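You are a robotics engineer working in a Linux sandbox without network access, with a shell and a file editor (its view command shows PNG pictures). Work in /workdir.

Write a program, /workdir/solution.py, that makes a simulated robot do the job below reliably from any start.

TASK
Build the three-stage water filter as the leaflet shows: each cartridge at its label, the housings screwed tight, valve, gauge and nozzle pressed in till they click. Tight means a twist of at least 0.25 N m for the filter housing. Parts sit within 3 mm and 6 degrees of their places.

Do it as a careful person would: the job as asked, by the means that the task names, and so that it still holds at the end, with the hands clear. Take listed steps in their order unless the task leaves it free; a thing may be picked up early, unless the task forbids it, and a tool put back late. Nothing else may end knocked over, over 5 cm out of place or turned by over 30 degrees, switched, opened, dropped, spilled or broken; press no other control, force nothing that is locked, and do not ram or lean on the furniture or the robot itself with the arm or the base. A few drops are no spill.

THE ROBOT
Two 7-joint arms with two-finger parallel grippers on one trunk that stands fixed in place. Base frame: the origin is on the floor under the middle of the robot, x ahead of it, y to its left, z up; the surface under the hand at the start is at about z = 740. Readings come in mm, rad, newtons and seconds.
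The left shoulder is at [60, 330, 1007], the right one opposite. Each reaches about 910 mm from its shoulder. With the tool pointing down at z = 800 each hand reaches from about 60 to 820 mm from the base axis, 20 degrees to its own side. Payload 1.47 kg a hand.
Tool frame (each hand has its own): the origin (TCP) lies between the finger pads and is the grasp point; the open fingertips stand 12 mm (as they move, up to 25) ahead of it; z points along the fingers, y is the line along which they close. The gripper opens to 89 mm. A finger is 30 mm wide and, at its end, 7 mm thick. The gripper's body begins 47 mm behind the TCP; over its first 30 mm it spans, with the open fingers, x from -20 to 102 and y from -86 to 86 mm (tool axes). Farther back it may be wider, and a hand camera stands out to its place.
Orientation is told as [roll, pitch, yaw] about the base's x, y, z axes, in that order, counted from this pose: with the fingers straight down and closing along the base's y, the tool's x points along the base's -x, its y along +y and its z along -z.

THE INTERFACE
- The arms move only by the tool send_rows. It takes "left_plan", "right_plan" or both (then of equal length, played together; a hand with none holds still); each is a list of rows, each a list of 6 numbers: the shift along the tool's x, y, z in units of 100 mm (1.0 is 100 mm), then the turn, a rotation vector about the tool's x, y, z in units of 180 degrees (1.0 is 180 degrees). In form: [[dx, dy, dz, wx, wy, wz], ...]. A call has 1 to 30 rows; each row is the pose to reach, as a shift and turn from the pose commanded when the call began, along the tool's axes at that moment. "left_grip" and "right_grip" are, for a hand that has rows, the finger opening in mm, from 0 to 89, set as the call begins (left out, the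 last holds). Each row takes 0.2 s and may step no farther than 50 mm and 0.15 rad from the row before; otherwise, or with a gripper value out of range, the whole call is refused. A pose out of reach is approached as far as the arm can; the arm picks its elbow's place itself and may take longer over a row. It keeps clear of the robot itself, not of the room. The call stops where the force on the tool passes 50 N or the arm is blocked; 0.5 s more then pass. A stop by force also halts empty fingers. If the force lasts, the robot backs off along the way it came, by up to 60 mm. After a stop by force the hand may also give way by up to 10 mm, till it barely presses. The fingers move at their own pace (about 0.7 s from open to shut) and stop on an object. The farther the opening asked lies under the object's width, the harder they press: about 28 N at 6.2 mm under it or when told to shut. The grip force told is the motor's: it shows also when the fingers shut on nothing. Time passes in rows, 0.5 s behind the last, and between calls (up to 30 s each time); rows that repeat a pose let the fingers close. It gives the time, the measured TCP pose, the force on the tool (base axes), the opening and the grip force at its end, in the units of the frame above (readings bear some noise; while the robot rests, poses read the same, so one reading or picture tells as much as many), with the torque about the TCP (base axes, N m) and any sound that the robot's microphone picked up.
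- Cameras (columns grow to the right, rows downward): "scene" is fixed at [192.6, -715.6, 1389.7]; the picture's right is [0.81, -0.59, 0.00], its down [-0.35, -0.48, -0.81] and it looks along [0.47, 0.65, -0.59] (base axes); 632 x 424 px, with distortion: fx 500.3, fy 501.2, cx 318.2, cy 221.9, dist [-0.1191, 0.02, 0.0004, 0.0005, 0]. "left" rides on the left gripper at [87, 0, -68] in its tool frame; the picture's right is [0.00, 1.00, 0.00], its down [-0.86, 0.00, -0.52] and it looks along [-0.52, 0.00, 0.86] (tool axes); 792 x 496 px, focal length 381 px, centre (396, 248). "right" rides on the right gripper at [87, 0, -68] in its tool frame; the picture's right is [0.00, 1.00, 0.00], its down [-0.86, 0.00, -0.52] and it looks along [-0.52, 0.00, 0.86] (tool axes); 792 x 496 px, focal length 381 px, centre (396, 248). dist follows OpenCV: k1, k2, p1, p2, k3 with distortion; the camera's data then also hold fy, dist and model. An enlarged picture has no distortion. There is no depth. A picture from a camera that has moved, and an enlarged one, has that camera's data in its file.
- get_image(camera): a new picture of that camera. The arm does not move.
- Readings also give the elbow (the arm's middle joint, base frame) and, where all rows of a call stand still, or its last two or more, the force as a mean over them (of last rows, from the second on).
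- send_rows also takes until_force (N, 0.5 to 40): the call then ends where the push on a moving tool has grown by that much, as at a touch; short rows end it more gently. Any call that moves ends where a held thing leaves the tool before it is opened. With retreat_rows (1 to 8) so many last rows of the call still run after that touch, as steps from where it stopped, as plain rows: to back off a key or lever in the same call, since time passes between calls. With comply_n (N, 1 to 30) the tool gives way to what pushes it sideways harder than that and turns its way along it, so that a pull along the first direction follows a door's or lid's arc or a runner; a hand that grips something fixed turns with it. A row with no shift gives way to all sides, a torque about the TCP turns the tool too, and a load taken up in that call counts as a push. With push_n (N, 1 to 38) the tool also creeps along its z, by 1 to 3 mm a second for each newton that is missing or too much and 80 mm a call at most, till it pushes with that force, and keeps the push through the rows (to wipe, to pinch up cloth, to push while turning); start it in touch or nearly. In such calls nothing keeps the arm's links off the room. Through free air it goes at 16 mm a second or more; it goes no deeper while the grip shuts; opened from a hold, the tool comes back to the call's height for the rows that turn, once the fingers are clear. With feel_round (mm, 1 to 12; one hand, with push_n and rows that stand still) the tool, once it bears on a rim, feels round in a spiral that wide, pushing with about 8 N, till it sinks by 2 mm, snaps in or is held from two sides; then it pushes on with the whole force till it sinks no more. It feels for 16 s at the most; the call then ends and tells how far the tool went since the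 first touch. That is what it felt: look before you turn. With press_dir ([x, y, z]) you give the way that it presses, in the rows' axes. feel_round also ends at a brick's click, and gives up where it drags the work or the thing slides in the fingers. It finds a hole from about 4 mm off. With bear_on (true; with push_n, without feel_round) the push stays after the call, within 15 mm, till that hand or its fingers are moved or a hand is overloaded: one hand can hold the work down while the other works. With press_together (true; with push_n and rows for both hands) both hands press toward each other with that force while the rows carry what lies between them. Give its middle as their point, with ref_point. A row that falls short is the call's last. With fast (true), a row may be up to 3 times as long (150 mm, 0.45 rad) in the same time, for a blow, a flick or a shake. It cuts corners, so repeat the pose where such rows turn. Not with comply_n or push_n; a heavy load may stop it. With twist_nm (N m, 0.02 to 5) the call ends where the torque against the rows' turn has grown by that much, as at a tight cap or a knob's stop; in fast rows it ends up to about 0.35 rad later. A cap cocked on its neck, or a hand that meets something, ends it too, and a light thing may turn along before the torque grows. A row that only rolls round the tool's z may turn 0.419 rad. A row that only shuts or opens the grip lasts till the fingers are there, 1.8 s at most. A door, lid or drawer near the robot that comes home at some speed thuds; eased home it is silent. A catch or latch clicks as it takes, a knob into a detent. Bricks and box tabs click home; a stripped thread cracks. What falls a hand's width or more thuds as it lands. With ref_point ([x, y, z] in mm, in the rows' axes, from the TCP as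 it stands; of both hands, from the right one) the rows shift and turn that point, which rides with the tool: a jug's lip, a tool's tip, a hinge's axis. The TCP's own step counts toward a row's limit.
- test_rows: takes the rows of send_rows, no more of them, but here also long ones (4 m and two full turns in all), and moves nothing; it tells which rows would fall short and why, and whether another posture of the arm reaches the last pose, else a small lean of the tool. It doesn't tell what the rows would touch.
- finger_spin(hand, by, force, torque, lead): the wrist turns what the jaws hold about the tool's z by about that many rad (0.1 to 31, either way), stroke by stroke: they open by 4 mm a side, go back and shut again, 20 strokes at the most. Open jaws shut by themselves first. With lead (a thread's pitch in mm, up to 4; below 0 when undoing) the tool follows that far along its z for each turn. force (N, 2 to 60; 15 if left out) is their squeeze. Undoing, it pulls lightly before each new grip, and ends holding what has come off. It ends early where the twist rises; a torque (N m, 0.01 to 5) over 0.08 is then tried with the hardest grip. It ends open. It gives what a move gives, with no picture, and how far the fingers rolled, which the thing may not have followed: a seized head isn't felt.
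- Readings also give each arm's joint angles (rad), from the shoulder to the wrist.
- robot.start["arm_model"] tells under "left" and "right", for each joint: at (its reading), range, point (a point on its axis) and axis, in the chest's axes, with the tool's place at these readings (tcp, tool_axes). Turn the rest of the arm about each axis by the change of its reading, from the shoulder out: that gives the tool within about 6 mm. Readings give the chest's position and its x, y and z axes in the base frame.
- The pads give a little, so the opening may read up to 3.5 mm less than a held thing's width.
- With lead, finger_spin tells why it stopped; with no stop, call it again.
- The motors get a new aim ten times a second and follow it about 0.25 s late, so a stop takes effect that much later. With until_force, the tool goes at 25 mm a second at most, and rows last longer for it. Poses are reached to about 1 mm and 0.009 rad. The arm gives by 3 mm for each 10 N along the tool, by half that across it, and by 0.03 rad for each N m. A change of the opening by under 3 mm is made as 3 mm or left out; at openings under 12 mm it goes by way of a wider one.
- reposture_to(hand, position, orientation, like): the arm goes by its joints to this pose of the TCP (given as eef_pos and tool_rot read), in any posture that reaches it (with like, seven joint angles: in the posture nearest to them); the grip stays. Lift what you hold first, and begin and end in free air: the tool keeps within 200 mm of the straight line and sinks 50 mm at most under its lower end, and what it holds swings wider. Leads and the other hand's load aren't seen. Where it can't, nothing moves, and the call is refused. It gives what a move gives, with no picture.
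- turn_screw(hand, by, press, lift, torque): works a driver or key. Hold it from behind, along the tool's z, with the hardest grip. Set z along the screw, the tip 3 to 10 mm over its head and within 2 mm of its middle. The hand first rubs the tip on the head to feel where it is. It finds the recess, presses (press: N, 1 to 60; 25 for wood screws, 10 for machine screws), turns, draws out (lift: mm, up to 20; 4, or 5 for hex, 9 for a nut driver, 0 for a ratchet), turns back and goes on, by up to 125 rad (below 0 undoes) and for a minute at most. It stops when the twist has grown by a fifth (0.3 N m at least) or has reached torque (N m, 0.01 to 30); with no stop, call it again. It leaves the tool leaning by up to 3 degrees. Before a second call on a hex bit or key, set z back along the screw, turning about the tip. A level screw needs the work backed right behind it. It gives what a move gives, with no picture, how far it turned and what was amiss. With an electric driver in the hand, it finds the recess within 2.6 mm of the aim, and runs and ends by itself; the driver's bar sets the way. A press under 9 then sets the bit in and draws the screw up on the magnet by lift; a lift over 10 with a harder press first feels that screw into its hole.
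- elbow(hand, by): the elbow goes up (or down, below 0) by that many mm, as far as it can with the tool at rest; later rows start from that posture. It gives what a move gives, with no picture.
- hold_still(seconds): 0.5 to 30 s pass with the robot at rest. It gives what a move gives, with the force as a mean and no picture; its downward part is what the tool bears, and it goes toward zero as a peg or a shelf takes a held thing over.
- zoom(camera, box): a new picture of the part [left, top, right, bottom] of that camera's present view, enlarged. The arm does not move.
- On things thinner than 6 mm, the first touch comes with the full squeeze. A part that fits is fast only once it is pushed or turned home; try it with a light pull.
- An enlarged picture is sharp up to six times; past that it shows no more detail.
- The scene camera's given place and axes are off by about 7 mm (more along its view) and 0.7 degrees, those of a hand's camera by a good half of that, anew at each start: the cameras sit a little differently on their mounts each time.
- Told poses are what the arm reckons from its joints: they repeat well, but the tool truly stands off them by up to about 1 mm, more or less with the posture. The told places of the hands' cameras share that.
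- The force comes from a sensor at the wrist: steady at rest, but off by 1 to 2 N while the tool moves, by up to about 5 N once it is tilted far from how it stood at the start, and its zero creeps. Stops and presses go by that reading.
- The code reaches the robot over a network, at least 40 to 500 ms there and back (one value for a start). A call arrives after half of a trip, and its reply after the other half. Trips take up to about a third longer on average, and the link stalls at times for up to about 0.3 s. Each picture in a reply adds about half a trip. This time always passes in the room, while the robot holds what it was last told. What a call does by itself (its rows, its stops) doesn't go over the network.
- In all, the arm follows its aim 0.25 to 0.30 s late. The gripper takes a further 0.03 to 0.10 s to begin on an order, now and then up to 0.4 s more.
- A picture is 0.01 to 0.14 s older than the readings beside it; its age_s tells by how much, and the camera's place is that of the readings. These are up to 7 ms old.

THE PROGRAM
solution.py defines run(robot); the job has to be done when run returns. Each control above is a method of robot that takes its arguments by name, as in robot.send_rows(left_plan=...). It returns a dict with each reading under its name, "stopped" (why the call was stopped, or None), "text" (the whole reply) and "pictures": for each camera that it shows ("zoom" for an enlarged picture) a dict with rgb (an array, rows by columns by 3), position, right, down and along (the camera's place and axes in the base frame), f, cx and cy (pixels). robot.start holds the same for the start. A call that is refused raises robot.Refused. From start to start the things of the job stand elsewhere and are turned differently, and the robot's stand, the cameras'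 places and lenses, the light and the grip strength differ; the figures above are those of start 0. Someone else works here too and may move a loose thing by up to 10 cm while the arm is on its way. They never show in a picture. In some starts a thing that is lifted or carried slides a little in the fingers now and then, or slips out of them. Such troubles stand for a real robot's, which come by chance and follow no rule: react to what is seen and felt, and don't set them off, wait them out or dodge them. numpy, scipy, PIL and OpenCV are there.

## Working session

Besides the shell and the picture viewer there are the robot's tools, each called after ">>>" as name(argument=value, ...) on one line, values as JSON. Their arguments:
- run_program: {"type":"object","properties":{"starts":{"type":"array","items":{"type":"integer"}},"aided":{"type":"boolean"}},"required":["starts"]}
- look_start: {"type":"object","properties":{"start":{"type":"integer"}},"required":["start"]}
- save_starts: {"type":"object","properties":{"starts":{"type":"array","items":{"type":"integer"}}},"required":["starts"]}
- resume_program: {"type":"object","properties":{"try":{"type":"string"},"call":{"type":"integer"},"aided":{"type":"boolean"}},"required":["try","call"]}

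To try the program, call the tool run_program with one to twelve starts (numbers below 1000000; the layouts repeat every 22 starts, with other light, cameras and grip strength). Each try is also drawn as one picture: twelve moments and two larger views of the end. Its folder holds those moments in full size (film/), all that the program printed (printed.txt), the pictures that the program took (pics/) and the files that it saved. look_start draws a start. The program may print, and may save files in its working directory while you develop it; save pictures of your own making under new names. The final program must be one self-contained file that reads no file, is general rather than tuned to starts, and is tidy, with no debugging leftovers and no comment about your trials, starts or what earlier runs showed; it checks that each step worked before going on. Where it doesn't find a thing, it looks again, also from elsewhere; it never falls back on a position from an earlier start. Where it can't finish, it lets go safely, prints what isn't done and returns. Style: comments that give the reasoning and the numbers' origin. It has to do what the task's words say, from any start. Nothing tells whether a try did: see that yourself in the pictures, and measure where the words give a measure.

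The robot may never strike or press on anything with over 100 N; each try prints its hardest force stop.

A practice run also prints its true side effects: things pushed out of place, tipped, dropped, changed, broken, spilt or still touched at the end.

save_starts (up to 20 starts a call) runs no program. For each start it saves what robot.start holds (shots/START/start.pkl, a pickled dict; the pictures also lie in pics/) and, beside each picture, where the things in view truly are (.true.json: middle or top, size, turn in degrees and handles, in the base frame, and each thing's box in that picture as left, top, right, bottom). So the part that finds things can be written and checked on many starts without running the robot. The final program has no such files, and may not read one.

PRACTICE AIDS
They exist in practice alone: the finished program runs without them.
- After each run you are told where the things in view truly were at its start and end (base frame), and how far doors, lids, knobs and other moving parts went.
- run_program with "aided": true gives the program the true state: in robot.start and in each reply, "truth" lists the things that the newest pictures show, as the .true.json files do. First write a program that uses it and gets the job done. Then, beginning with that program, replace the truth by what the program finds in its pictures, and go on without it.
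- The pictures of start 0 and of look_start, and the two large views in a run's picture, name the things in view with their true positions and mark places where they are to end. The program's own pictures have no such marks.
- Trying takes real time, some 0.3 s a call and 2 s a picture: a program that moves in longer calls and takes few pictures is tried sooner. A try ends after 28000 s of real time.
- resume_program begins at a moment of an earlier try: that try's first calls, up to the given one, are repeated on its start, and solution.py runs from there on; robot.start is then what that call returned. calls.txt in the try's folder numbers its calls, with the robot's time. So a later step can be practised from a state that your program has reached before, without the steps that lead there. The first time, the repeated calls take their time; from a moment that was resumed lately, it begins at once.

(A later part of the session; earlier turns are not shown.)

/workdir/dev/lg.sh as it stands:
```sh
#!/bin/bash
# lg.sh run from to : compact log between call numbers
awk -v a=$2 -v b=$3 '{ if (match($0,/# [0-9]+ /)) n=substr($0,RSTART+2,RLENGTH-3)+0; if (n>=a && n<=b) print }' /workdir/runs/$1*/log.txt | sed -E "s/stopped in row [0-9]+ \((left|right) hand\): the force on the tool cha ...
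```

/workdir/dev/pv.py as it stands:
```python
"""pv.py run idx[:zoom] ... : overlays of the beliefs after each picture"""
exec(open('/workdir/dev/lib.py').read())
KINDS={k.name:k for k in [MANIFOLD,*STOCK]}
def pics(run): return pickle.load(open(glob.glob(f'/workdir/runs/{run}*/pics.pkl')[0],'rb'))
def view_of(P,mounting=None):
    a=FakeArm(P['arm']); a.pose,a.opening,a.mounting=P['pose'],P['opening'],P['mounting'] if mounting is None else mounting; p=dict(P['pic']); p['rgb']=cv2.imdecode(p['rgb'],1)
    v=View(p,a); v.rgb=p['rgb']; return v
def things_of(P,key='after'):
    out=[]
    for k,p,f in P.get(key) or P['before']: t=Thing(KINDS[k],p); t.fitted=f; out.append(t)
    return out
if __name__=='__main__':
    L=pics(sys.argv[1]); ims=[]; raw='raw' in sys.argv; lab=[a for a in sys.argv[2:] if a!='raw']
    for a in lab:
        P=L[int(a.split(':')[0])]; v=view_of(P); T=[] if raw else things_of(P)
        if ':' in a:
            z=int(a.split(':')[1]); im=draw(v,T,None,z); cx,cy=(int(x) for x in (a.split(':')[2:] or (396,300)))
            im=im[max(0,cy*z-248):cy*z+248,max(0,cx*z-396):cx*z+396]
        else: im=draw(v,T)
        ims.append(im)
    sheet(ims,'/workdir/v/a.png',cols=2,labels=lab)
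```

View /workdir/runs/061_start2017/film.png

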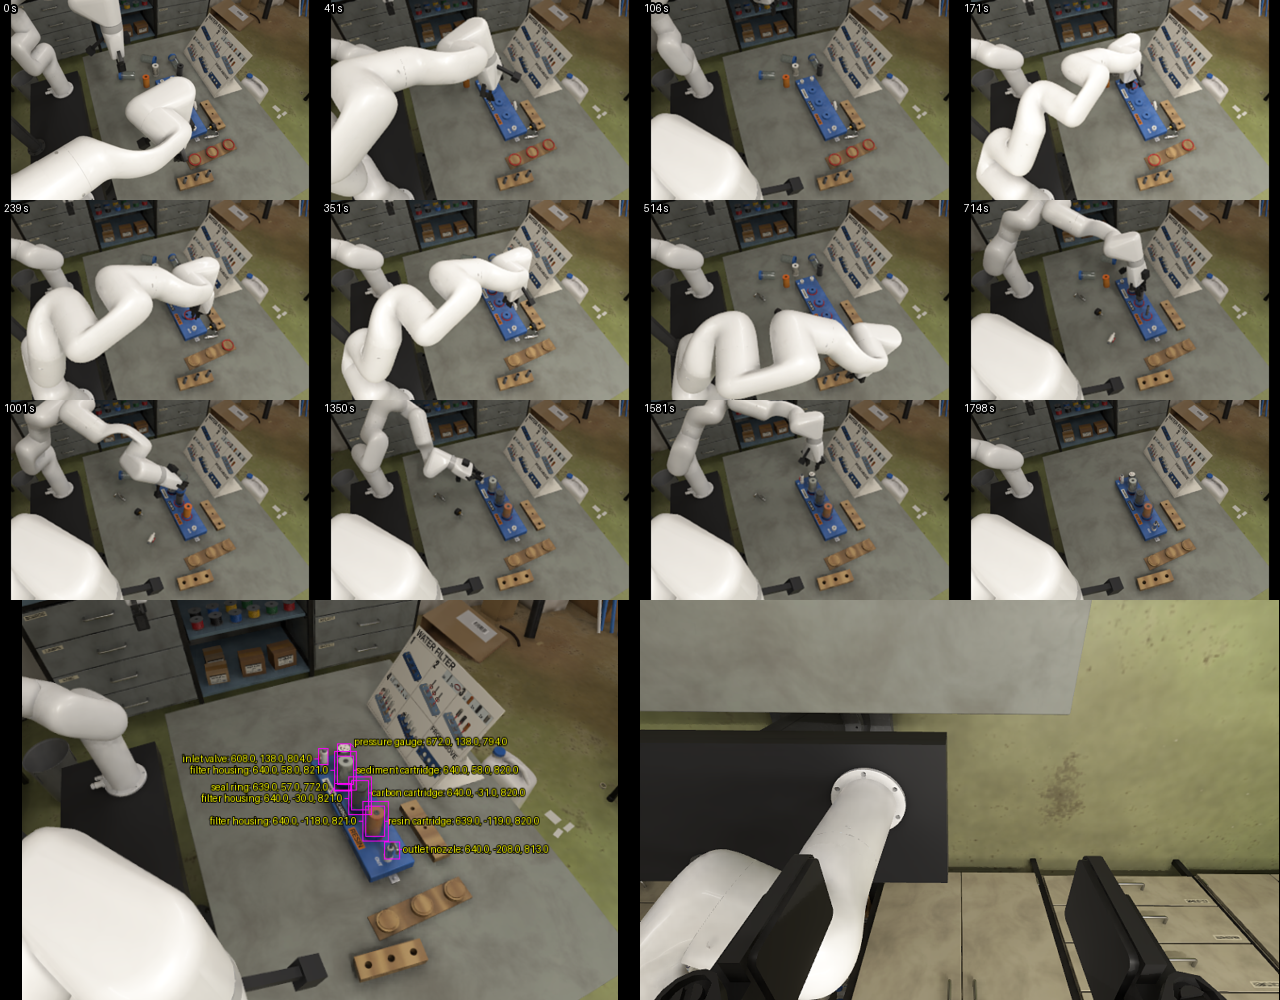

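>>> run_program(starts=[2012,2006,2023,2003,2019,2011])

```text
start 2012: the program ran to its end; ended at 1893 s after 814 calls; force stops 0; side effects: none; picture: runs/062_start2012/film.png
truly, at the start (base frame, mm): seal ring middle [557.0, -302.0, 760.0], turned -98.0 degrees; core tube middle [495.0, -453.0, 790.0], turned -67.0 degrees; sediment cartridge middle [624.0, 291.0, 776.0], turned 37.0 degrees; seal ring middle [646.0, -314.0, 760.0], turned -98.0 degrees; core tube middle [541.0, -434.0, 790.0], turned -67.0 degrees; carbon cartridge middle [768.0, 238.0, 776.0], turned -62.0 degrees; seal ring middle [736.0, -326.0, 760.0], turned -98.0 degrees; core tube middle [587.0, -415.0, 790.0], turned -67.0 degrees; resin cartridge middle [437.0, 201.0, 776.0], turned -179.0 degrees; filter housing middle [385.0, 271.0, 767.0], turned -43.0 degrees; filter housing middle [595.0, 461.0, 767.0], turned 42.0 degrees; filter housing middle [704.0, 389.0, 767.0], turned -58.0 degrees; inlet valve middle [803.0, -75.0, 753.0], turned -93.0 degrees; pressure gauge middle [871.0, -113.0, 762.0], turned 8.0 degrees; outlet nozzle middle [767.0, -215.0, 747.0], turned 93.0 degrees; tube block middle [541.0, -434.0, 755.0], turned -67.0 degrees
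truly, at the end (base frame, mm): seal ring middle [640.0, -117.0, 772.0], turned 2.0 degrees; core tube middle [640.0, -118.0, 814.0], turned -75.0 degrees; sediment cartridge middle [641.0, 57.0, 820.0], turned 98.0 degrees; carbon cartridge middle [640.0, -30.0, 820.0], turned -152.0 degrees; resin cartridge middle [641.0, -119.0, 820.0], turned 135.0 degrees; filter housing middle [640.0, -30.0, 821.0], turned 26.0 degrees; filter housing middle [640.0, 58.0, 821.0], turned -122.0 degrees; filter housing middle [640.0, -118.0, 821.0], turned 13.0 degrees; inlet valve middle [608.0, 138.0, 804.0], turned -89.0 degrees; pressure gauge middle [672.0, 138.0, 794.0], turned -91.0 degrees; outlet nozzle middle [640.0, -209.0, 813.0], turned -91.0 degrees
[286] Trying again, as the filter housing seems not to be where it was.
[814] END calls 814 t 1893 cpu 189 pics 121

start 2006: the program ran to its end; ended at 1882 s after 806 calls; force stops 0; side effects: none; picture: runs/062_start2006/film.png
truly, at the start (base frame, mm): seal ring middle [502.0, -290.0, 760.0], turned -96.0 degrees; core tube middle [525.0, -428.0, 790.0], turned -72.0 degrees; sediment cartridge middle [617.0, 309.0, 776.0], turned -162.0 degrees; seal ring middle [591.0, -300.0, 760.0], turned -96.0 degrees; core tube middle [573.0, -413.0, 790.0], turned -72.0 degrees; carbon cartridge middle [796.0, 286.0, 776.0], turned 15.0 degrees; seal ring middle [681.0, -309.0, 760.0], turned -96.0 degrees; core tube middle [620.0, -398.0, 790.0], turned -72.0 degrees; resin cartridge middle [575.0, 231.0, 776.0], turned 172.0 degrees; filter housing middle [516.0, 362.0, 767.0], turned -63.0 degrees; filter housing middle [593.0, 453.0, 767.0], turned -27.0 degrees; filter housing middle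 [692.0, 425.0, 767.0], turned 43.0 degrees; inlet valve middle [773.0, 24.0, 748.0], turned -120.0 degrees; pressure gauge middle [731.0, -168.0, 762.0], turned 79.0 degrees; outlet nozzle middle [904.0, -148.0, 747.0], turned 27.0 degrees; seal holder middle [591.0, -300.0, 750.0], turned -96.0 degrees
truly, at the end (base frame, mm): seal ring middle [641.0, -118.0, 772.0], turned 35.0 degrees; sediment cartridge middle [641.0, 57.0, 820.0], turned 153.0 degrees; carbon cartridge middle [640.0, -30.0, 820.0], turned -15.0 degrees; core tube middle [640.0, -118.0, 814.0], turned -89.0 degrees; resin cartridge middle [639.0, -118.0, 820.0], turned -52.0 degrees; filter housing middle [640.0, -30.0, 821.0], turned 11.0 degrees; filter housing middle [640.0, -118.0, 821.0], turned 22.0 degrees; filter housing middle [640.0, 58.0, 821.0], turned -20.0 degrees; inlet valve middle [608.0, 138.0, 804.0], turned -91.0 degrees; pressure gauge middle [672.0, 138.0, 794.0], turned -91.0 degrees; outlet nozzle middle [640.0, -210.0, 813.0], turned -91.0 degrees
[462] Trying again, as the inlet valve is held so that it can't be set down.
[806] END calls 806 t 1882 cpu 133 pics 122

start 2023: the program ran to its end; ended at 1685 s after 768 calls; force stops 0; side effects: none; picture: runs/062_start2023/film.png
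truly, at the start (base frame, mm): seal ring middle [495.0, -272.0, 760.0], turned -113.0 degrees; core tube middle [598.0, -454.0, 790.0], turned -77.0 degrees; sediment cartridge middle [712.0, 245.0, 776.0], turned -2.0 degrees; seal ring middle [578.0, -308.0, 760.0], turned -113.0 degrees; core tube middle [647.0, -443.0, 790.0], turned -77.0 degrees; carbon cartridge middle [742.0, 181.0, 776.0], turned -168.0 degrees; seal ring middle [660.0, -344.0, 760.0], turned -113.0 degrees; core tube middle [695.0, -432.0, 790.0], turned -77.0 degrees; resin cartridge middle [558.0, 206.0, 776.0], turned 95.0 degrees; filter housing middle [451.0, 427.0, 767.0], turned 177.0 degrees; filter housing middle [706.0, 337.0, 767.0], turned 37.0 degrees; filter housing middle [804.0, 449.0, 767.0], turned 112.0 degrees; inlet valve middle [744.0, 1.0, 748.0], turned 152.0 degrees; pressure gauge middle [880.0, -151.0, 762.0], turned -164.0 degrees; outlet nozzle middle [782.0, -240.0, 747.0], turned 87.0 degrees
truly, at the end (base frame, mm): seal ring middle [640.0, -118.0, 772.0], turned -37.0 degrees; sediment cartridge middle [641.0, 57.0, 820.0], turned -32.0 degrees; seal ring middle [640.0, -30.0, 772.0], turned -141.0 degrees; carbon cartridge middle [640.0, -30.0, 820.0], turned 117.0 degrees; seal ring middle [640.0, 57.0, 772.0], turned 49.0 degrees; resin cartridge middle [640.0, -118.0, 820.0], turned 63.0 degrees; filter housing middle [640.0, 58.0, 821.0], turned 13.0 degrees; filter housing middle [640.0, -30.0, 821.0], turned 44.0 degrees; filter housing middle [640.0, -118.0, 821.0], turned 28.0 degrees; inlet valve middle [608.0, 138.0, 804.0], turned -89.0 degrees; pressure gauge middle [672.0, 138.0, 794.0], turned -90.0 degrees; outlet nozzle middle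 [640.0, -208.0, 813.0], turned -90.0 degrees
[768] END calls 768 t 1685 cpu 166 pics 112

start 2003: the program ran to its end; ended at 1661 s after 766 calls; force stops 0; side effects: none; picture: runs/062_start2003/film.png
truly, at the start (base frame, mm): seal ring middle [524.0, -221.0, 760.0], turned -88.0 degrees; core tube middle [571.0, -347.0, 790.0], turned -87.0 degrees; sediment cartridge middle [705.0, 317.0, 776.0], turned -119.0 degrees; seal ring middle [614.0, -218.0, 760.0], turned -88.0 degrees; core tube middle [621.0, -345.0, 790.0], turned -87.0 degrees; carbon cartridge middle [811.0, 265.0, 776.0], turned 126.0 degrees; seal ring middle [704.0, -216.0, 760.0], turned -88.0 degrees; core tube middle [671.0, -343.0, 790.0], turned -87.0 degrees; resin cartridge middle [543.0, 298.0, 776.0], turned -57.0 degrees; filter housing middle [435.0, 439.0, 767.0], turned 163.0 degrees; filter housing middle [586.0, 410.0, 767.0], turned -69.0 degrees; filter housing middle [719.0, 457.0, 767.0], turned 49.0 degrees; inlet valve middle [717.0, 92.0, 748.0], turned 155.0 degrees; pressure gauge middle [743.0, -99.0, 762.0], turned -7.0 degrees; outlet nozzle middle [835.0, -126.0, 747.0], turned -155.0 degrees; seal holder middle [614.0, -218.0, 750.0], turned -88.0 degrees
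truly, at the end (base frame, mm): seal ring middle [640.0, 157.0, 772.0], turned 165.0 degrees; core tube middle [640.0, 158.0, 814.0], turned 150.0 degrees; sediment cartridge middle [641.0, 158.0, 820.0], turned -149.0 degrees; seal ring middle [640.0, 69.0, 772.0], turned -134.0 degrees; carbon cartridge middle [640.0, 70.0, 820.0], turned -175.0 degrees; seal ring middle [639.0, -19.0, 772.0], turned -79.0 degrees; resin cartridge middle [639.0, -17.0, 820.0], turned 63.0 degrees; filter housing middle [640.0, 70.0, 821.0], turned 17.0 degrees; filter housing middle [640.0, -18.0, 821.0], turned 42.0 degrees; filter housing middle [640.0, 158.0, 821.0], turned -103.0 degrees; inlet valve middle [608.0, 238.0, 804.0], turned -90.0 degrees; pressure gauge middle [672.0, 238.0, 794.0], turned -91.0 degrees; outlet nozzle middle [640.0, -108.0, 813.0], turned -91.0 degrees
[766] END calls 766 t 1661 cpu 137 pics 111

start 2019: the program ran to its end; ended at 2333 s after 938 calls; force stops 0; side effects: none; picture: runs/062_start2019/film.png
truly, at the start (base frame, mm): seal ring middle [561.0, -300.0, 760.0], turned -94.0 degrees; core tube middle [588.0, -418.0, 790.0], turned -80.0 degrees; sediment cartridge middle [434.0, 227.0, 776.0], turned -114.0 degrees; seal ring middle [651.0, -306.0, 760.0], turned -94.0 degrees; core tube middle [637.0, -410.0, 790.0], turned -80.0 degrees; carbon cartridge middle [703.0, 221.0, 776.0], turned -28.0 degrees; seal ring middle [741.0, -312.0, 760.0], turned -94.0 degrees; core tube middle [686.0, -401.0, 790.0], turned -80.0 degrees; resin cartridge middle [467.0, 147.0, 776.0], turned -173.0 degrees; filter housing middle [541.0, 351.0, 767.0], turned 126.0 degrees; filter housing middle [652.0,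 350.0, 767.0], turned -35.0 degrees; filter housing middle [750.0, 355.0, 787.0], turned -90.0 degrees; inlet valve middle [880.0, -77.0, 748.0], turned -108.0 degrees; pressure gauge middle [724.0, -152.0, 762.0], turned -14.0 degrees; outlet nozzle middle [886.0, -230.0, 747.0], turned -119.0 degrees; seal holder middle [651.0, -306.0, 750.0], turned -94.0 degrees
truly, at the end (base frame, mm): seal ring middle [639.0, -30.0, 772.0], turned -152.0 degrees; sediment cartridge middle [640.0, 58.0, 820.0], turned -69.0 degrees; seal ring middle [640.0, 57.0, 772.0], turned -49.0 degrees; core tube middle [640.0, 58.0, 814.0], turned 165.0 degrees; carbon cartridge middle [639.0, -30.0, 820.0], turned -103.0 degrees; resin cartridge middle [640.0, -117.0, 820.0], turned 143.0 degrees; filter housing middle [640.0, -30.0, 821.0], turned 42.0 degrees; filter housing middle [640.0, -118.0, 821.0], turned 23.0 degrees; filter housing middle [640.0, 58.0, 821.0], turned 55.0 degrees; inlet valve middle [608.0, 138.0, 804.0], turned -90.0 degrees; pressure gauge middle [672.0, 138.0, 794.0], turned -90.0 degrees; outlet nozzle middle [640.0, -209.0, 813.0], turned -91.0 degrees
[595] Trying again, as the fingers did not close on the pressure gauge.
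[645] Trying again, as no pressure gauge is to be seen.
[724] Trying again, as the fingers did not close on the pressure gauge.
[938] END calls 938 t 2333 cpu 288 pics 158

start 2011: the program ran to its end; ended at 1672 s after 749 calls; force stops 0; side effects: none; picture: runs/062_start2011/film.png
truly, at the start (base frame, mm): seal ring middle [553.0, -338.0, 760.0], turned -79.0 degrees; core tube middle [543.0, -438.0, 790.0], turned -84.0 degrees; sediment cartridge middle [649.0, 309.0, 776.0], turned 40.0 degrees; seal ring middle [642.0, -321.0, 760.0], turned -79.0 degrees; core tube middle [593.0, -433.0, 790.0], turned -84.0 degrees; carbon cartridge middle [747.0, 282.0, 776.0], turned -45.0 degrees; seal ring middle [730.0, -304.0, 760.0], turned -79.0 degrees; core tube middle [642.0, -428.0, 790.0], turned -84.0 degrees; resin cartridge middle [622.0, 238.0, 776.0], turned -111.0 degrees; filter housing middle [551.0, 338.0, 767.0], turned -31.0 degrees; filter housing middle [701.0, 400.0, 767.0], turned 57.0 degrees; filter housing middle [794.0, 458.0, 767.0], turned 37.0 degrees; inlet valve middle [785.0, 9.0, 748.0], turned -30.0 degrees; pressure gauge middle [871.0, -108.0, 762.0], turned -159.0 degrees; outlet nozzle middle [858.0, -220.0, 747.0], turned -86.0 degrees; tube block middle [593.0, -433.0, 755.0], turned -84.0 degrees
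truly, at the end (base frame, mm): sediment cartridge middle [640.0, 58.0, 820.0], turned -5.0 degrees; seal ring middle [640.0, -29.0, 772.0], turned 32.0 degrees; carbon cartridge middle [639.0, -31.0, 820.0], turned -75.0 degrees; seal ring middle [639.0, 59.0, 772.0], turned -95.0 degrees; core tube middle [640.0, 58.0, 814.0], turned 165.0 degrees; resin cartridge middle [640.0, -118.0, 820.0], turned -21.0 degrees; filter housing middle [640.0, -30.0, 821.0], turned 18.0 degrees; filter housing middle [640.0, 58.0, 821.0], turned -17.0 degrees; filter housing middle [640.0, -118.0, 821.0], turned 24.0 degrees; inlet valve middle [608.0, 138.0, 804.0], turned -90.0 degrees; pressure gauge middle [672.0, 138.0, 794.0], turned -91.0 degrees; outlet nozzle middle [640.0, -208.0, 813.0], turned -91.0 degrees
[297] Trying again, as the filter housing seems not to be where it was.
[749] END calls 749 t 1672 cpu 145 pics 115
```

```bash
cd /workdir; dev/lg.sh 062_start2019 575 740 | cut -c1-200
```

```text
 # 575 1542s R send 7 [658.1 140.6 892.8] F [ 0.5 -0.9 0.2] Tz 0.08 w 52.8 
> seat pressure gauge
 > inspect pressure gauge
 # 578 1550s R send 1 {g: 89.0} [588.6 184.3 907.4] F [ 0.5 -1. 0.5] Tz 0.1 w 88.8 
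 # 585 1561s R send 1 [652.4 102.7 882.6] F [ 0.4 -0.4 0.1] Tz 0.07 w 88.8 
 < inspect foot 770.9 
 # 587 1563s R send 1 [651.3 102.5 896.8] F [ 0.4 -0.6 0.1] Tz 0.07 w 88.8 
 # 590 1569s L send 1 {g: 52.0} [ 250.1 480.2 1129.3] F [ 1. -0.3 0.3] w 52.0 
 # 593 1577s L send 2 [672.4 135.1 871.6] F [ 0.9 -0.1 0.4] w 52.0 
 # 594 1582s L send 18 {u: 5} [672.1 134.5 826.3] F [ 0.9 -0.1 0.5] w 52.0 
 # 595 1583s L send 1 {g: 32.0} [672.1 134.4 826.8] F [ 1. -0.3 1.3] w 32.0 
Trying again, as the fingers did not close on the pressure gauge.
> recover
 # 596 1585s L send 1 {g: 46.0} [671.9 134.4 826.7] F [0.8 0. 0.4] w 46.0 
 # 597 1586s L send 3 [672.5 134.4 901.6] F [0.8 0.1 0.5] w 46.0 
 # 599 1590s L send 1 {g: 89.0} [622. 49.5 979.7] F [0.8 0. 0.4] w 88.4 
 > take_stock
 < take_stock missing ['pressure gauge']
 > take_stock
 gone? outlet nozzle False moved 3.5 
 < take_stock missing ['pressure gauge']
Trying again, as no pressure gauge is to be seen.
> recover
 # 646 1721s L send 1 {g: 89.0} [668.5 177.9 946.3] F [0.9 0.3 0.2] w 88.4 
 > take_stock
 < take_stock missing []
> take pressure gauge
 > come_to pressure gauge
 # 665 1782s L send 1 {g: 51.56} [667.7 181.7 947.6] F [0.9 0.1 0.2] w 51.6 
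 # 667 1785s L send 1 [671.6 134.5 889.6] F [ 0.7 -0.3 0.5] w 51.6 
 # 668 picture 113 left come_to
 gone? pressure gauge False moved 1.5 
 < come_to left lean 12/15 cost 0.1 w 38 s 0 o 52 back 0/0 
 # 669 1787s L send 1 [672.4 133.2 888.5] F [ 0.6 -0.1 0.3] w 51.6 
 # 670 1794s L send 28 {u: 5} [671.6 133.1 818.5] F [ 0.6 -0.2 0.3] w 51.6 
 # 671 1795s L send 1 {g: 0.0} [672. 133. 819.3] F [ 0.8 -0.2 0.4] w 39.6 
 # 672 1798s L send 10 {u: 14} [672.3 133.2 848.9] F [ 0.4 -0.1 -0.2] w 39.6 
> insert pressure gauge
 # 673 1801s L send 2 [670.3 137.9 860.9] F [ 0.2 -0.1 0.1] w 39.6 
 # 674 picture 114 left aim
 > measure_load
 < measure_load [671.9 136.2 809.4] share 0.12 
 > mouth pressure gauge
 < mouth [-0.6 0.4 45.4]
 # 675 1803s L send 1 [669.6 138.3 851. ] F [ 0.3 -0.1 0.4] w 39.6 
 > lower
 # 676 1807s L send 16 {u: 3.5} [670.2 138.4 831.6] F [ 0.3 -0.1 0.2] w 39.6 
 # 677 1809s L send 7 {u: 3.5} [669.9 138.5 824. ] F [0.4 0.1 0.3] w 39.6 
 # 678 picture 115 left push_past_seal
 > measure_load
 < measure_load [671.1 136.5 772.4] share 0.13 
 > press
 # 679 1812s L send 1 [670.8 138.1 823.4] F [0.3 0.1 0.1] w 39.6 
 # 680 1813s L send 1 [670.3 138.4 823.7] F [0.3 0. 0.2] w 39.6 
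 # 681 1814s L send 1 {g: 54.6} [670.4 138.5 824. ] F [ 0.3 -0.1 0.6] w 54.8 
 # 682 1817s L send 7 [669.7 138.5 894.4] F [ 0.2 -0.3 0.4] w 54.8 
> seat pressure gauge
 > inspect pressure gauge
 # 685 1825s L send 1 {g: 89.0} [671.9 104. 943.7] F [0.6 0.1 0. ] w 88.8 
 # 694 1841s L send 1 [652. 103.3 882.1] F [0.7 0.4 0.2] w 88.8 
 < inspect foot 774.3 
 # 696 1844s L send 1 {g: 52.0} [652. 103. 882.2] F [0.6 0.4 0.2] w 51.6 
 # 697 1845s L send 2 [651.3 102.3 911.9] F [0.6 0.7 0.1] w 51.6 
 # 699 1849s L send 1 [676.5 137.8 875.4] F [ 0.6 -0.2 -0.2] w 52.0 
 # 700 1853s L send 18 {u: 5} [676. 137.6 830. ] F [ 0.5 -0.1 0.1] w 51.6 
 # 701 1855s L send 1 {g: 32.0} [676. 137.6 830.2] F [ 0.4 -0.1 0.1] w 38.0 
 # 702 1857s L send 1 {g: 0.0} [676. 137.6 830.2] F [ 0.6 -0.2 0.1] w 38.0 
 # 703 1860s L send 10 [671.3 135.8 830.6] F [0.9 0.2 0.7] w 38.0 
 # 704 1861s L send 1 [671.4 136. 830.6] F [ 1.3 -1.5 2. ] w 38.0 
 # 705 1863s L send 1 {g: 52.0} [671.6 137.2 829.9] F [ 0.6 0.3 -0.2] w 51.6 
 # 706 1866s L send 7 [670.7 137.5 900.4] F [ 0.6 0.1 -0.1] w 51.6 
 > inspect pressure gauge
 # 708 1870s L send 1 {g: 89.0} [671. 103.9 944.5] F [ 0.6 0.2 -0.1] w 88.4 
 # 717 1886s L send 1 [652.1 102.7 883.4] F [0.4 0.6 0.1] w 88.4 
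 < inspect foot 774.2 
 # 719 1889s L send 1 {g: 52.0} [651.8 102.7 883. ] F [0.5 0.7 0.1] w 51.6 
 # 720 1890s L send 2 [651.5 102.9 912.6] F [0.3 0.7 0. ] w 51.6 
 # 722 1894s L send 2 [676.5 134.8 875.6] F [ 0.7 0. -0.1] w 51.6 
 # 723 1898s L send 18 {u: 5} [676.3 134.9 829.5] F [ 0.5 -0.1 -0.1] w 51.6 
 # 724 1900s L send 1 {g: 32.0} [678. 132.4 835.6] F [ 2. -2.9 4.6] w 32.0 
Trying again, as the fingers did not close on the pressure gauge.
> recover
 # 725 1901s L send 1 {g: 46.0} [678.3 132.3 834.8] F [ 0.4 -0.2 -0.1] w 45.6 
 # 726 1903s L send 3 [675.9 135.1 904.8] F [0.5 0. 0. ] w 45.6 
 # 729 1910s L send 1 {g: 89.0} [622.4 49.5 979.7] F [ 0.4 0. -0.2] w 88.8 
 > take_stock
 < take_stock missing []
> take pressure gauge
 > come_to pressure gauge
 # 739 1940s L send 1 {g: 51.57} [622.7 222.4 979.7] F [ 0.8 -0.1 0. ] w 51.6 
```

```bash
cd /workdir; dev/lg.sh 062_start2019 540 590 NONE | cut -c1-200; dev/lg.sh 062_start2019 740 860 | cut -c1-200
```

```text
 # 540 1468s L repo [653.7 199.5 964.3] F [0.8 0.3 1. ] w 88.8 
 # 541 1470s L repo [644. 137.3 943.9] F [ 0.9 -0.4 0.1] w 88.8 
 # 542 picture 78 left pictures_from
 # 543 1474s L repo [610.8 169.7 944.6] F [ 1. -0.1 0.2] w 88.8 
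 # 544 picture 79 left pictures_from
 # 545 1479s L repo [572. 136.8 898. ] F [0.6 0.2 1.4] Tz -0.06 w 88.8 
 # 546 1480s L send 1 [571.9 136.4 882.5] F [0.3 0. 1.2] Tz -0.05 w 88.8 
 # 547 picture 80 left pictures_from
 < inspect foot 771.9 
== 13 pressure gauge call 547 t 1480 cpu 158
> take pressure gauge
 > come_to pressure gauge
 # 548 1489s L send 1 [572.1 137.3 897.5] F [ 0.5 -0.1 1.3] Tz -0.05 w 88.8 
 # 549 1492s L repo [ 483.9 455.1 1040.4] F [1.1 0.3 0.4] Tz 0.06 w 88.8 
 # 550 1494s L repo [ 250. 479.7 1129.4] F [ 0.9 -0.2 0.3] w 88.8 
 # 551 1495s R send 1 {g: 51.58} [ 250.4 -479.9 1129.6] F [ 0.1 -1. 0.6] w 52.0 
 # 552 1498s R repo [ 441.7 -296.2 1049.4] F [-0.1 -0.8 0.4] w 52.0 
 # 553 1500s R repo [448.8 -11.3 903.9] F [-0.7 -1.1 1.1] Tz -0.12 w 52.0 
 # 554 1502s R send 3 [449.2 -11.7 843.5] F [-0.7 -1. 1.2] Tz -0.1 w 52.0 
 # 555 picture 81 right come_to
 < come_to right lean 51/40 cost 1.3 w 38 s 0 o 52 back 0/0 
 # 556 1503s R send 1 [448.5 -11.2 843.7] F [-0.8 -0.7 1. ] Tz -0.08 w 52.0 
 # 557 1510s R send 28 {u: 5} [449.1 -10.9 773.8] F [-0.7 -0.9 1.3] Tz -0.09 w 52.0 
 # 558 1511s R send 1 [447.7 -11.4 774.1] F [-0.8 -1. 1.2] Tz -0.1 w 52.0 
 # 559 1513s R send 1 {g: 0.0} [447.9 -11.4 774.2] F [-0.5 -0.7 1.2] Tz -0.06 w 37.6 
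 # 560 1516s R send 10 {u: 14} [447.7 -11.3 804.3] F [-0.7 -0.7 0.8] Tz -0.08 w 37.6 
> insert pressure gauge
 # 561 1518s R send 5 [447.7 -11. 908.5] F [-0.7 -0.7 0.4] Tz -0.06 w 38.0 
 # 562 1520s R repo [563.2 2.9 970.5] F [ 0.1 -0.6 0.1] w 38.0 
 # 563 1522s R repo [657.3 141.1 943.8] F [ 0.9 -0.9 0. ] Tz 0.07 w 38.0 
 # 564 1523s R repo [656.7 141.7 919.9] F [ 0.3 -0.7 0.1] Tz 0.06 w 38.0 
 # 565 1525s R send 3 [656.7 142.4 859.3] F [ 0.5 -0.8 0. ] Tz 0.07 w 38.0 
 # 566 picture 82 right aim
 > measure_load
 < measure_load [670.6 137.4 817.1] share 0.27 
 > mouth pressure gauge
 < mouth [ 0.8 -1.3 46.2]
 # 567 1528s R send 2 [657.9 140.9 842.7] F [ 0.6 -0.9 0.1] Tz 0.08 w 38.0 
 > lower
 # 568 1532s R send 16 {u: 3.5} [657.4 140.5 822.6] F [ 0.6 -0.8 -0.2] Tz 0.07 w 38.0 
 # 569 1534s R send 7 {u: 3.5} [657.8 140.8 822.2] F [ 0.7 -0.7 0.9] Tz 0.09 w 38.0 TOUCH
 # 570 1535s R send 6 {u: 3.5} [657.8 141. 822.2] F [ 0.7 -0.7 1. ] Tz 0.1 w 38.0 TOUCH
 # 571 picture 83 right push_past_seal
 > measure_load
 < measure_load [673.2 135.4 768.3] share 0.22 
 > press
 # 572 1538s R send 1 [657.8 141. 822.2] F [ 0.7 -0.7 0.4] Tz 0.08 w 38.0 
 # 573 1539s R send 1 [657.8 141. 822.2] F [ 0.3 -0.6 0.4] Tz 0.09 w 38.0 
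 # 574 1540s R send 1 {g: 52.6} [658. 140.6 822.2] F [ 0.4 -0.7 0.2] Tz 0.07 w 52.8 
 # 575 1542s R send 7 [658.1 140.6 892.8] F [ 0.5 -0.9 0.2] Tz 0.08 w 52.8 
> seat pressure gauge
 > inspect pressure gauge
 # 576 1546s R repo [627. 162.8 893.3] F [ 0.6 -1.3 0.6] Tz 0.12 w 52.8 
 # 577 1549s R repo [588.5 183.8 907.3] F [ 0.6 -1.3 0.2] Tz 0.12 w 52.8 
 # 578 1550s R send 1 {g: 89.0} [588.6 184.3 907.4] F [ 0.5 -1. 0.5] Tz 0.1 w 88.8 
 # 579 picture 84 right pictures_from
 # 580 1553s R repo [602.7 136.6 928.9] F [ 0.7 -0.7 0.5] Tz 0.09 w 88.8 
 # 581 picture 85 right pictures_from
 # 582 1556s R repo [657.9 136.2 947.3] F [ 0.6 -0.8 0.3] Tz 0.06 w 88.8 
 # 583 picture 86 right pictures_from
 # 584 1560s R repo [651.3 102. 897.4] F [ 0.4 -0.7 0.2] Tz 0.08 w 88.8 
 # 585 1561s R send 1 [652.4 102.7 882.6] F [ 0.4 -0.4 0.1] Tz 0.07 w 88.8 
 # 586 picture 87 right pictures_from
 < inspect foot 770.9 
 # 587 1563s R send 1 [651.3 102.5 896.8] F [ 0.4 -0.6 0.1] Tz 0.07 w 88.8 
 # 588 1565s R repo [ 583.4 -310.8 1079.5] F [ 0.3 -0.7 0.1] Tz 0.05 w 88.8 
 # 589 1567s R repo [ 250. -480.2 1129.8] F [ 0.2 -1.1 0.1] w 88.8 
 # 590 1569s L send 1 {g: 52.0} [ 250.1 480.2 1129.3] F [ 1. -0.3 0.3] w 52.0 
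 # 742 1947s L send 1 [679.1 138. 886.9] F [ 0.6 -0.4 0.2] w 51.6 
 # 743 picture 128 left come_to
 < come_to left lean 15/15 cost 0.1 w 38 s 0 o 52 back 0/0 
 # 744 1949s L send 1 [678.9 138.1 886.6] F [ 0.6 -0.4 0.1] w 51.6 
 # 745 1955s L send 28 {u: 5} [678.4 137.2 816.6] F [ 0.7 -0.4 0.3] w 51.6 
 # 746 1957s L send 1 {g: 0.0} [678.4 137.2 817. ] F [ 0.6 -0.5 0.3] w 36.8 
 # 747 1960s L send 10 {u: 14} [679.1 137.6 846.7] F [ 0.5 -0.5 -0.4] w 36.8 
> insert pressure gauge
 # 748 1962s L send 3 [677.9 137.9 920.7] F [ 0.6 -0.5 -0.5] w 36.8 
 # 751 1969s L send 3 [670. 138.8 861.6] F [ 0.7 -0.1 -0.1] w 36.8 
 # 752 picture 129 left aim
 > measure_load
 < measure_load [670.8 136.9 810.1] share 0.74 
 > mouth pressure gauge
 < mouth [-0.6 0.2 45.5]
 # 753 1972s L send 1 [669. 140.1 850.8] F [ 0.4 -0.2 0.1] w 36.8 
 > lower
 # 754 1976s L send 16 {u: 3.5} [669.2 139.2 832.7] F [ 1.2 -2. 0.5] w 36.8 
 # 755 1978s L send 7 {u: 3.5} [669. 139.3 829.6] F [ 1.4 -1.7 -0.5] w 36.8 TOUCH
 # 756 1980s L send 5 {u: 3.5} [669.1 139. 826.3] F [ 2.3 -2.2 -1.3] w 36.8 TOUCH
 # 757 1981s L send 2 {u: 3.5} [669. 139. 826.2] F [ 1.7 -2.5 0.7] w 36.8 
 # 758 picture 130 left push_past_seal
 > measure_load
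 < measure_load [671.3 136.2 775.3] share 0.69 
 > press
 # 759 1983s L send 1 [669.1 139. 826.2] F [ 1.5 -1.5 -0.8] w 36.8 
 # 760 1984s L send 1 [669.1 139.3 827.8] F [ 0.4 -0.5 -0.1] w 36.8 
 # 761 1986s L send 1 {g: 51.8} [669.1 139.3 827.8] F [0.4 0.1 0.4] w 51.6 
 # 762 1988s L send 7 [669.2 139.4 898.1] F [0.3 0. 0.4] w 51.6 
> seat pressure gauge
 > inspect pressure gauge
 # 765 1996s L send 1 {g: 89.0} [671.4 104.1 944.4] F [ 0.7 0.3 -0.2] w 88.8 
 # 774 2013s L send 1 [651.7 102.9 883. ] F [0.6 0.7 0.2] w 88.8 
 < inspect foot 772.7 
 # 776 2015s L send 1 {g: 52.0} [651.4 102.9 882.7] F [0.7 0.8 0.3] w 51.6 
 # 777 2016s L send 2 [651.1 103.2 912.6] F [0.8 0.9 0.1] w 51.6 
 # 780 2023s L send 1 [670.7 136.6 873.9] F [0.6 0.2 0.1] w 51.6 
 # 781 2027s L send 18 {u: 5} [670.8 137.2 828.4] F [0.7 0.4 0.4] w 51.6 
 # 782 2029s L send 1 {g: 32.0} [670.9 137.2 828.9] F [0.7 0.3 0.5] w 36.8 
 # 783 2030s L send 1 {g: 0.0} [670.9 137.2 828.9] F [0.6 0.3 0.5] w 36.8 
 # 784 2035s L send 20 [671.4 136.5 829.1] F [1.2 0.3 1.6] w 36.8 
 # 785 2037s L send 1 {g: 52.0} [671.3 136.5 829. ] F [1. 0.2 0.3] w 51.6 
 # 786 2039s L send 7 [670.9 137. 898.9] F [0.9 0.3 0.2] w 51.6 
 > inspect pressure gauge
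 # 788 2044s L send 1 {g: 89.0} [671. 104.3 944.3] F [0.9 0.4 0.3] w 88.8 
 # 797 2060s L send 1 [651.2 103. 882.3] F [1. 0.9 0.3] Tz 0.06 w 88.8 
 < inspect foot 772.4 
 # 799 2063s L send 1 {g: 52.0} [651.2 103. 882.2] F [0.8 0.7 0.4] Tz 0.06 w 51.6 
 # 800 2064s L send 2 [651.2 103.1 912.3] F [0.8 0.9 0.1] w 51.6 
 # 802 2067s L send 1 [671. 136.3 874.2] F [0.7 0.3 0.5] w 51.6 
 # 803 2072s L send 18 {u: 5} [670.8 136.8 828.5] F [0.7 0.3 0.4] w 51.6 
 # 804 2074s L send 1 {g: 32.0} [670.8 136.9 828.7] F [0.8 0.6 0.4] w 36.8 
 # 805 2075s L send 1 {g: 0.0} [670.8 136.9 828.8] F [0.8 0.6 0.2] w 36.8 
 # 806 2077s L send 2 [671.1 137.2 828.7] F [0.7 0.3 0.4] w 36.8 
 # 807 2078s L send 1 {g: 52.0} [671. 137.3 828.7] F [0.6 0.3 0.2] w 51.6 
 # 808 2080s L send 7 [671. 137.3 898.9] F [0.7 0.3 0.2] w 51.6 
 > set_fingers_on pressure gauge
 # 809 2082s L send 1 {g: 26.0} [671.1 137.2 898.9] F [0.9 0.3 0.3] w 25.6 
 # 812 2091s L send 1 [671. 137.2 888.1] F [ 0.5 -0.2 0.6] w 25.6 
 # 813 2098s L send 30 {u: 3} [671.4 137.7 851.8] F [0.7 0.3 0.4] w 25.6 
 # 814 2101s L send 20 {u: 3} [671.4 137. 841.9] F [0.7 0.3 1.1] Tz 0.05 w 25.6 TOUCH
 # 815 2103s L send 12 {u: 3} [671.6 137. 841.9] F [0.6 0.4 1.3] w 25.6 TOUCH
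 < set_fingers_on 32.8
 > press
 # 816 2104s L send 1 [670.7 137.6 841.6] F [0.5 0.3 2.5] w 25.6 
 # 817 2105s L send 1 [671.8 136.6 841.7] F [-2.1 1.7 7.1] w 26.0 
 # 818 2106s L send 1 [672.1 137.4 841.4] F [-3.9 2.2 11. ] w 26.0 
 # 819 2107s L send 1 [672.1 137.7 841.2] F [-2.9 3. 14.1] w 26.0 
 # 820 2108s L send 1 [671.9 137.3 841.2] F [-3.3 3.8 16.8] w 26.4 
 # 821 2110s L send 1 [671.9 134.8 840.3] F [-2.4 2.2 18.3] w 28.4 ['heard: snap']
 # 822 2111s L send 1 [671.7 136.6 840.7] F [0.8 0.2 1.9] Tz 0.05 w 25.6 
 # 823 2113s L send 1 [671.5 137.6 860.6] F [0.6 0.3 0.2] w 25.6 
 > inspect pressure gauge
 # 824 2114s L send 2 [671.7 136.9 904.6] F [ 0.7 0.3 -0.1] w 25.6 
 # 826 2118s L send 1 {g: 89.0} [671. 104.2 944.6] F [0.7 0.4 0.5] w 88.8 
 # 835 2135s L send 1 [651.4 102.8 882.7] F [0.8 0.9 0.5] Tz 0.05 w 88.8 
 < inspect foot 771.4 
== 14 outlet nozzle call 836 t 2135 cpu 277
> take outlet nozzle
 > come_to outlet nozzle
 # 837 2137s L send 1 [651.3 103. 897. ] F [0.7 0.9 0.2] w 88.8 
 # 840 2144s R send 1 {g: 33.0} [ 250.6 -480.3 1129.7] F [ 0.2 -0.4 0.2] w 32.4 
 # 843 2152s R send 3 [ 883. -219.3 839.4] F [ 0.7 -0.9 0.2] Tz 0.06 w 32.4 
 # 844 picture 143 right come_to
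 < come_to right lean 50/40 cost 1.5 w 19 s 0 o 33 back 0/45 
 # 845 2154s R send 1 [ 883.2 -220.2 839.3] F [ 0.4 -0.7 0.6] Tz 0.05 w 32.4 
 # 846 2161s R send 28 {u: 5} [ 883.3 -219.8 769.7] F [ 0.3 -0.7 0.5] Tz 0.06 w 32.4 
 # 847 2162s R send 1 {g: 0.0} [ 883.2 -219.6 769.7] F [ 0.4 -0.6 0.4] Tz 0.07 w 18.4 
 # 848 2165s R send 10 {u: 14} [ 883.2 -219.9 799.2] F [ 0.3 -0.8 -0.1] Tz 0.07 w 18.4 
> insert outlet nozzle
 # 849 2167s R send 5 [ 883.2 -219.6 904.2] F [ 0.5 -0.6 -0.2] w 18.4 
 # 853 2174s R send 3 [ 648.2 -216.8 858.5] F [-0.5 -0.3 0.1] w 18.4 
 # 854 picture 144 right aim
 > measure_load
 < measure_load [ 639.1 -199.1 810.8] share 0.48 
 > mouth outlet nozzle
 < mouth [ 0.8 0.2 46.6]
 # 855 2177s R send 1 [ 649.1 -216.4 848.8] F [ 0. -0.3 0.4] w 18.4 
 > lower
 # 856 2181s R send 16 {u: 3.5} [ 648.5 -216.6 830.7] F [-0.7 -0.5 0.9] w 18.4 TOUCH
 # 857 2183s R send 2 {u: 3.5} [ 648.5 -216.6 830.7] F [-1. -0.5 0.8] w 18.4 TOUCH
 # 858 picture 145 right push_past_seal
 > measure_load
 < measure_load [ 639.5 -198.8 783. ] share 0.40 
 > press
 # 859 2185s R send 1 [ 648.7 -216.6 830.7] F [-2.4 -1.4 2.9] Tz 0.07 w 18.4 
 # 860 2186s R send 1 [ 648.5 -216.7 830.2] F [-4.7 -1.9 6.3] Tz 0.1 w 18.4 
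```

```bash
cd /workdir; python3 dev/pv.py 062_start2019 81:2 82:2 83:2 84:2:396:250 86:2:396:250 87:2:396:250; cp v/a.png v/b.png; python3 dev/pv.py 062_start2019 113:2 114:2 115:2 116:2:396:250 119:2:396:250 128:2
```

```text
(no output)
```

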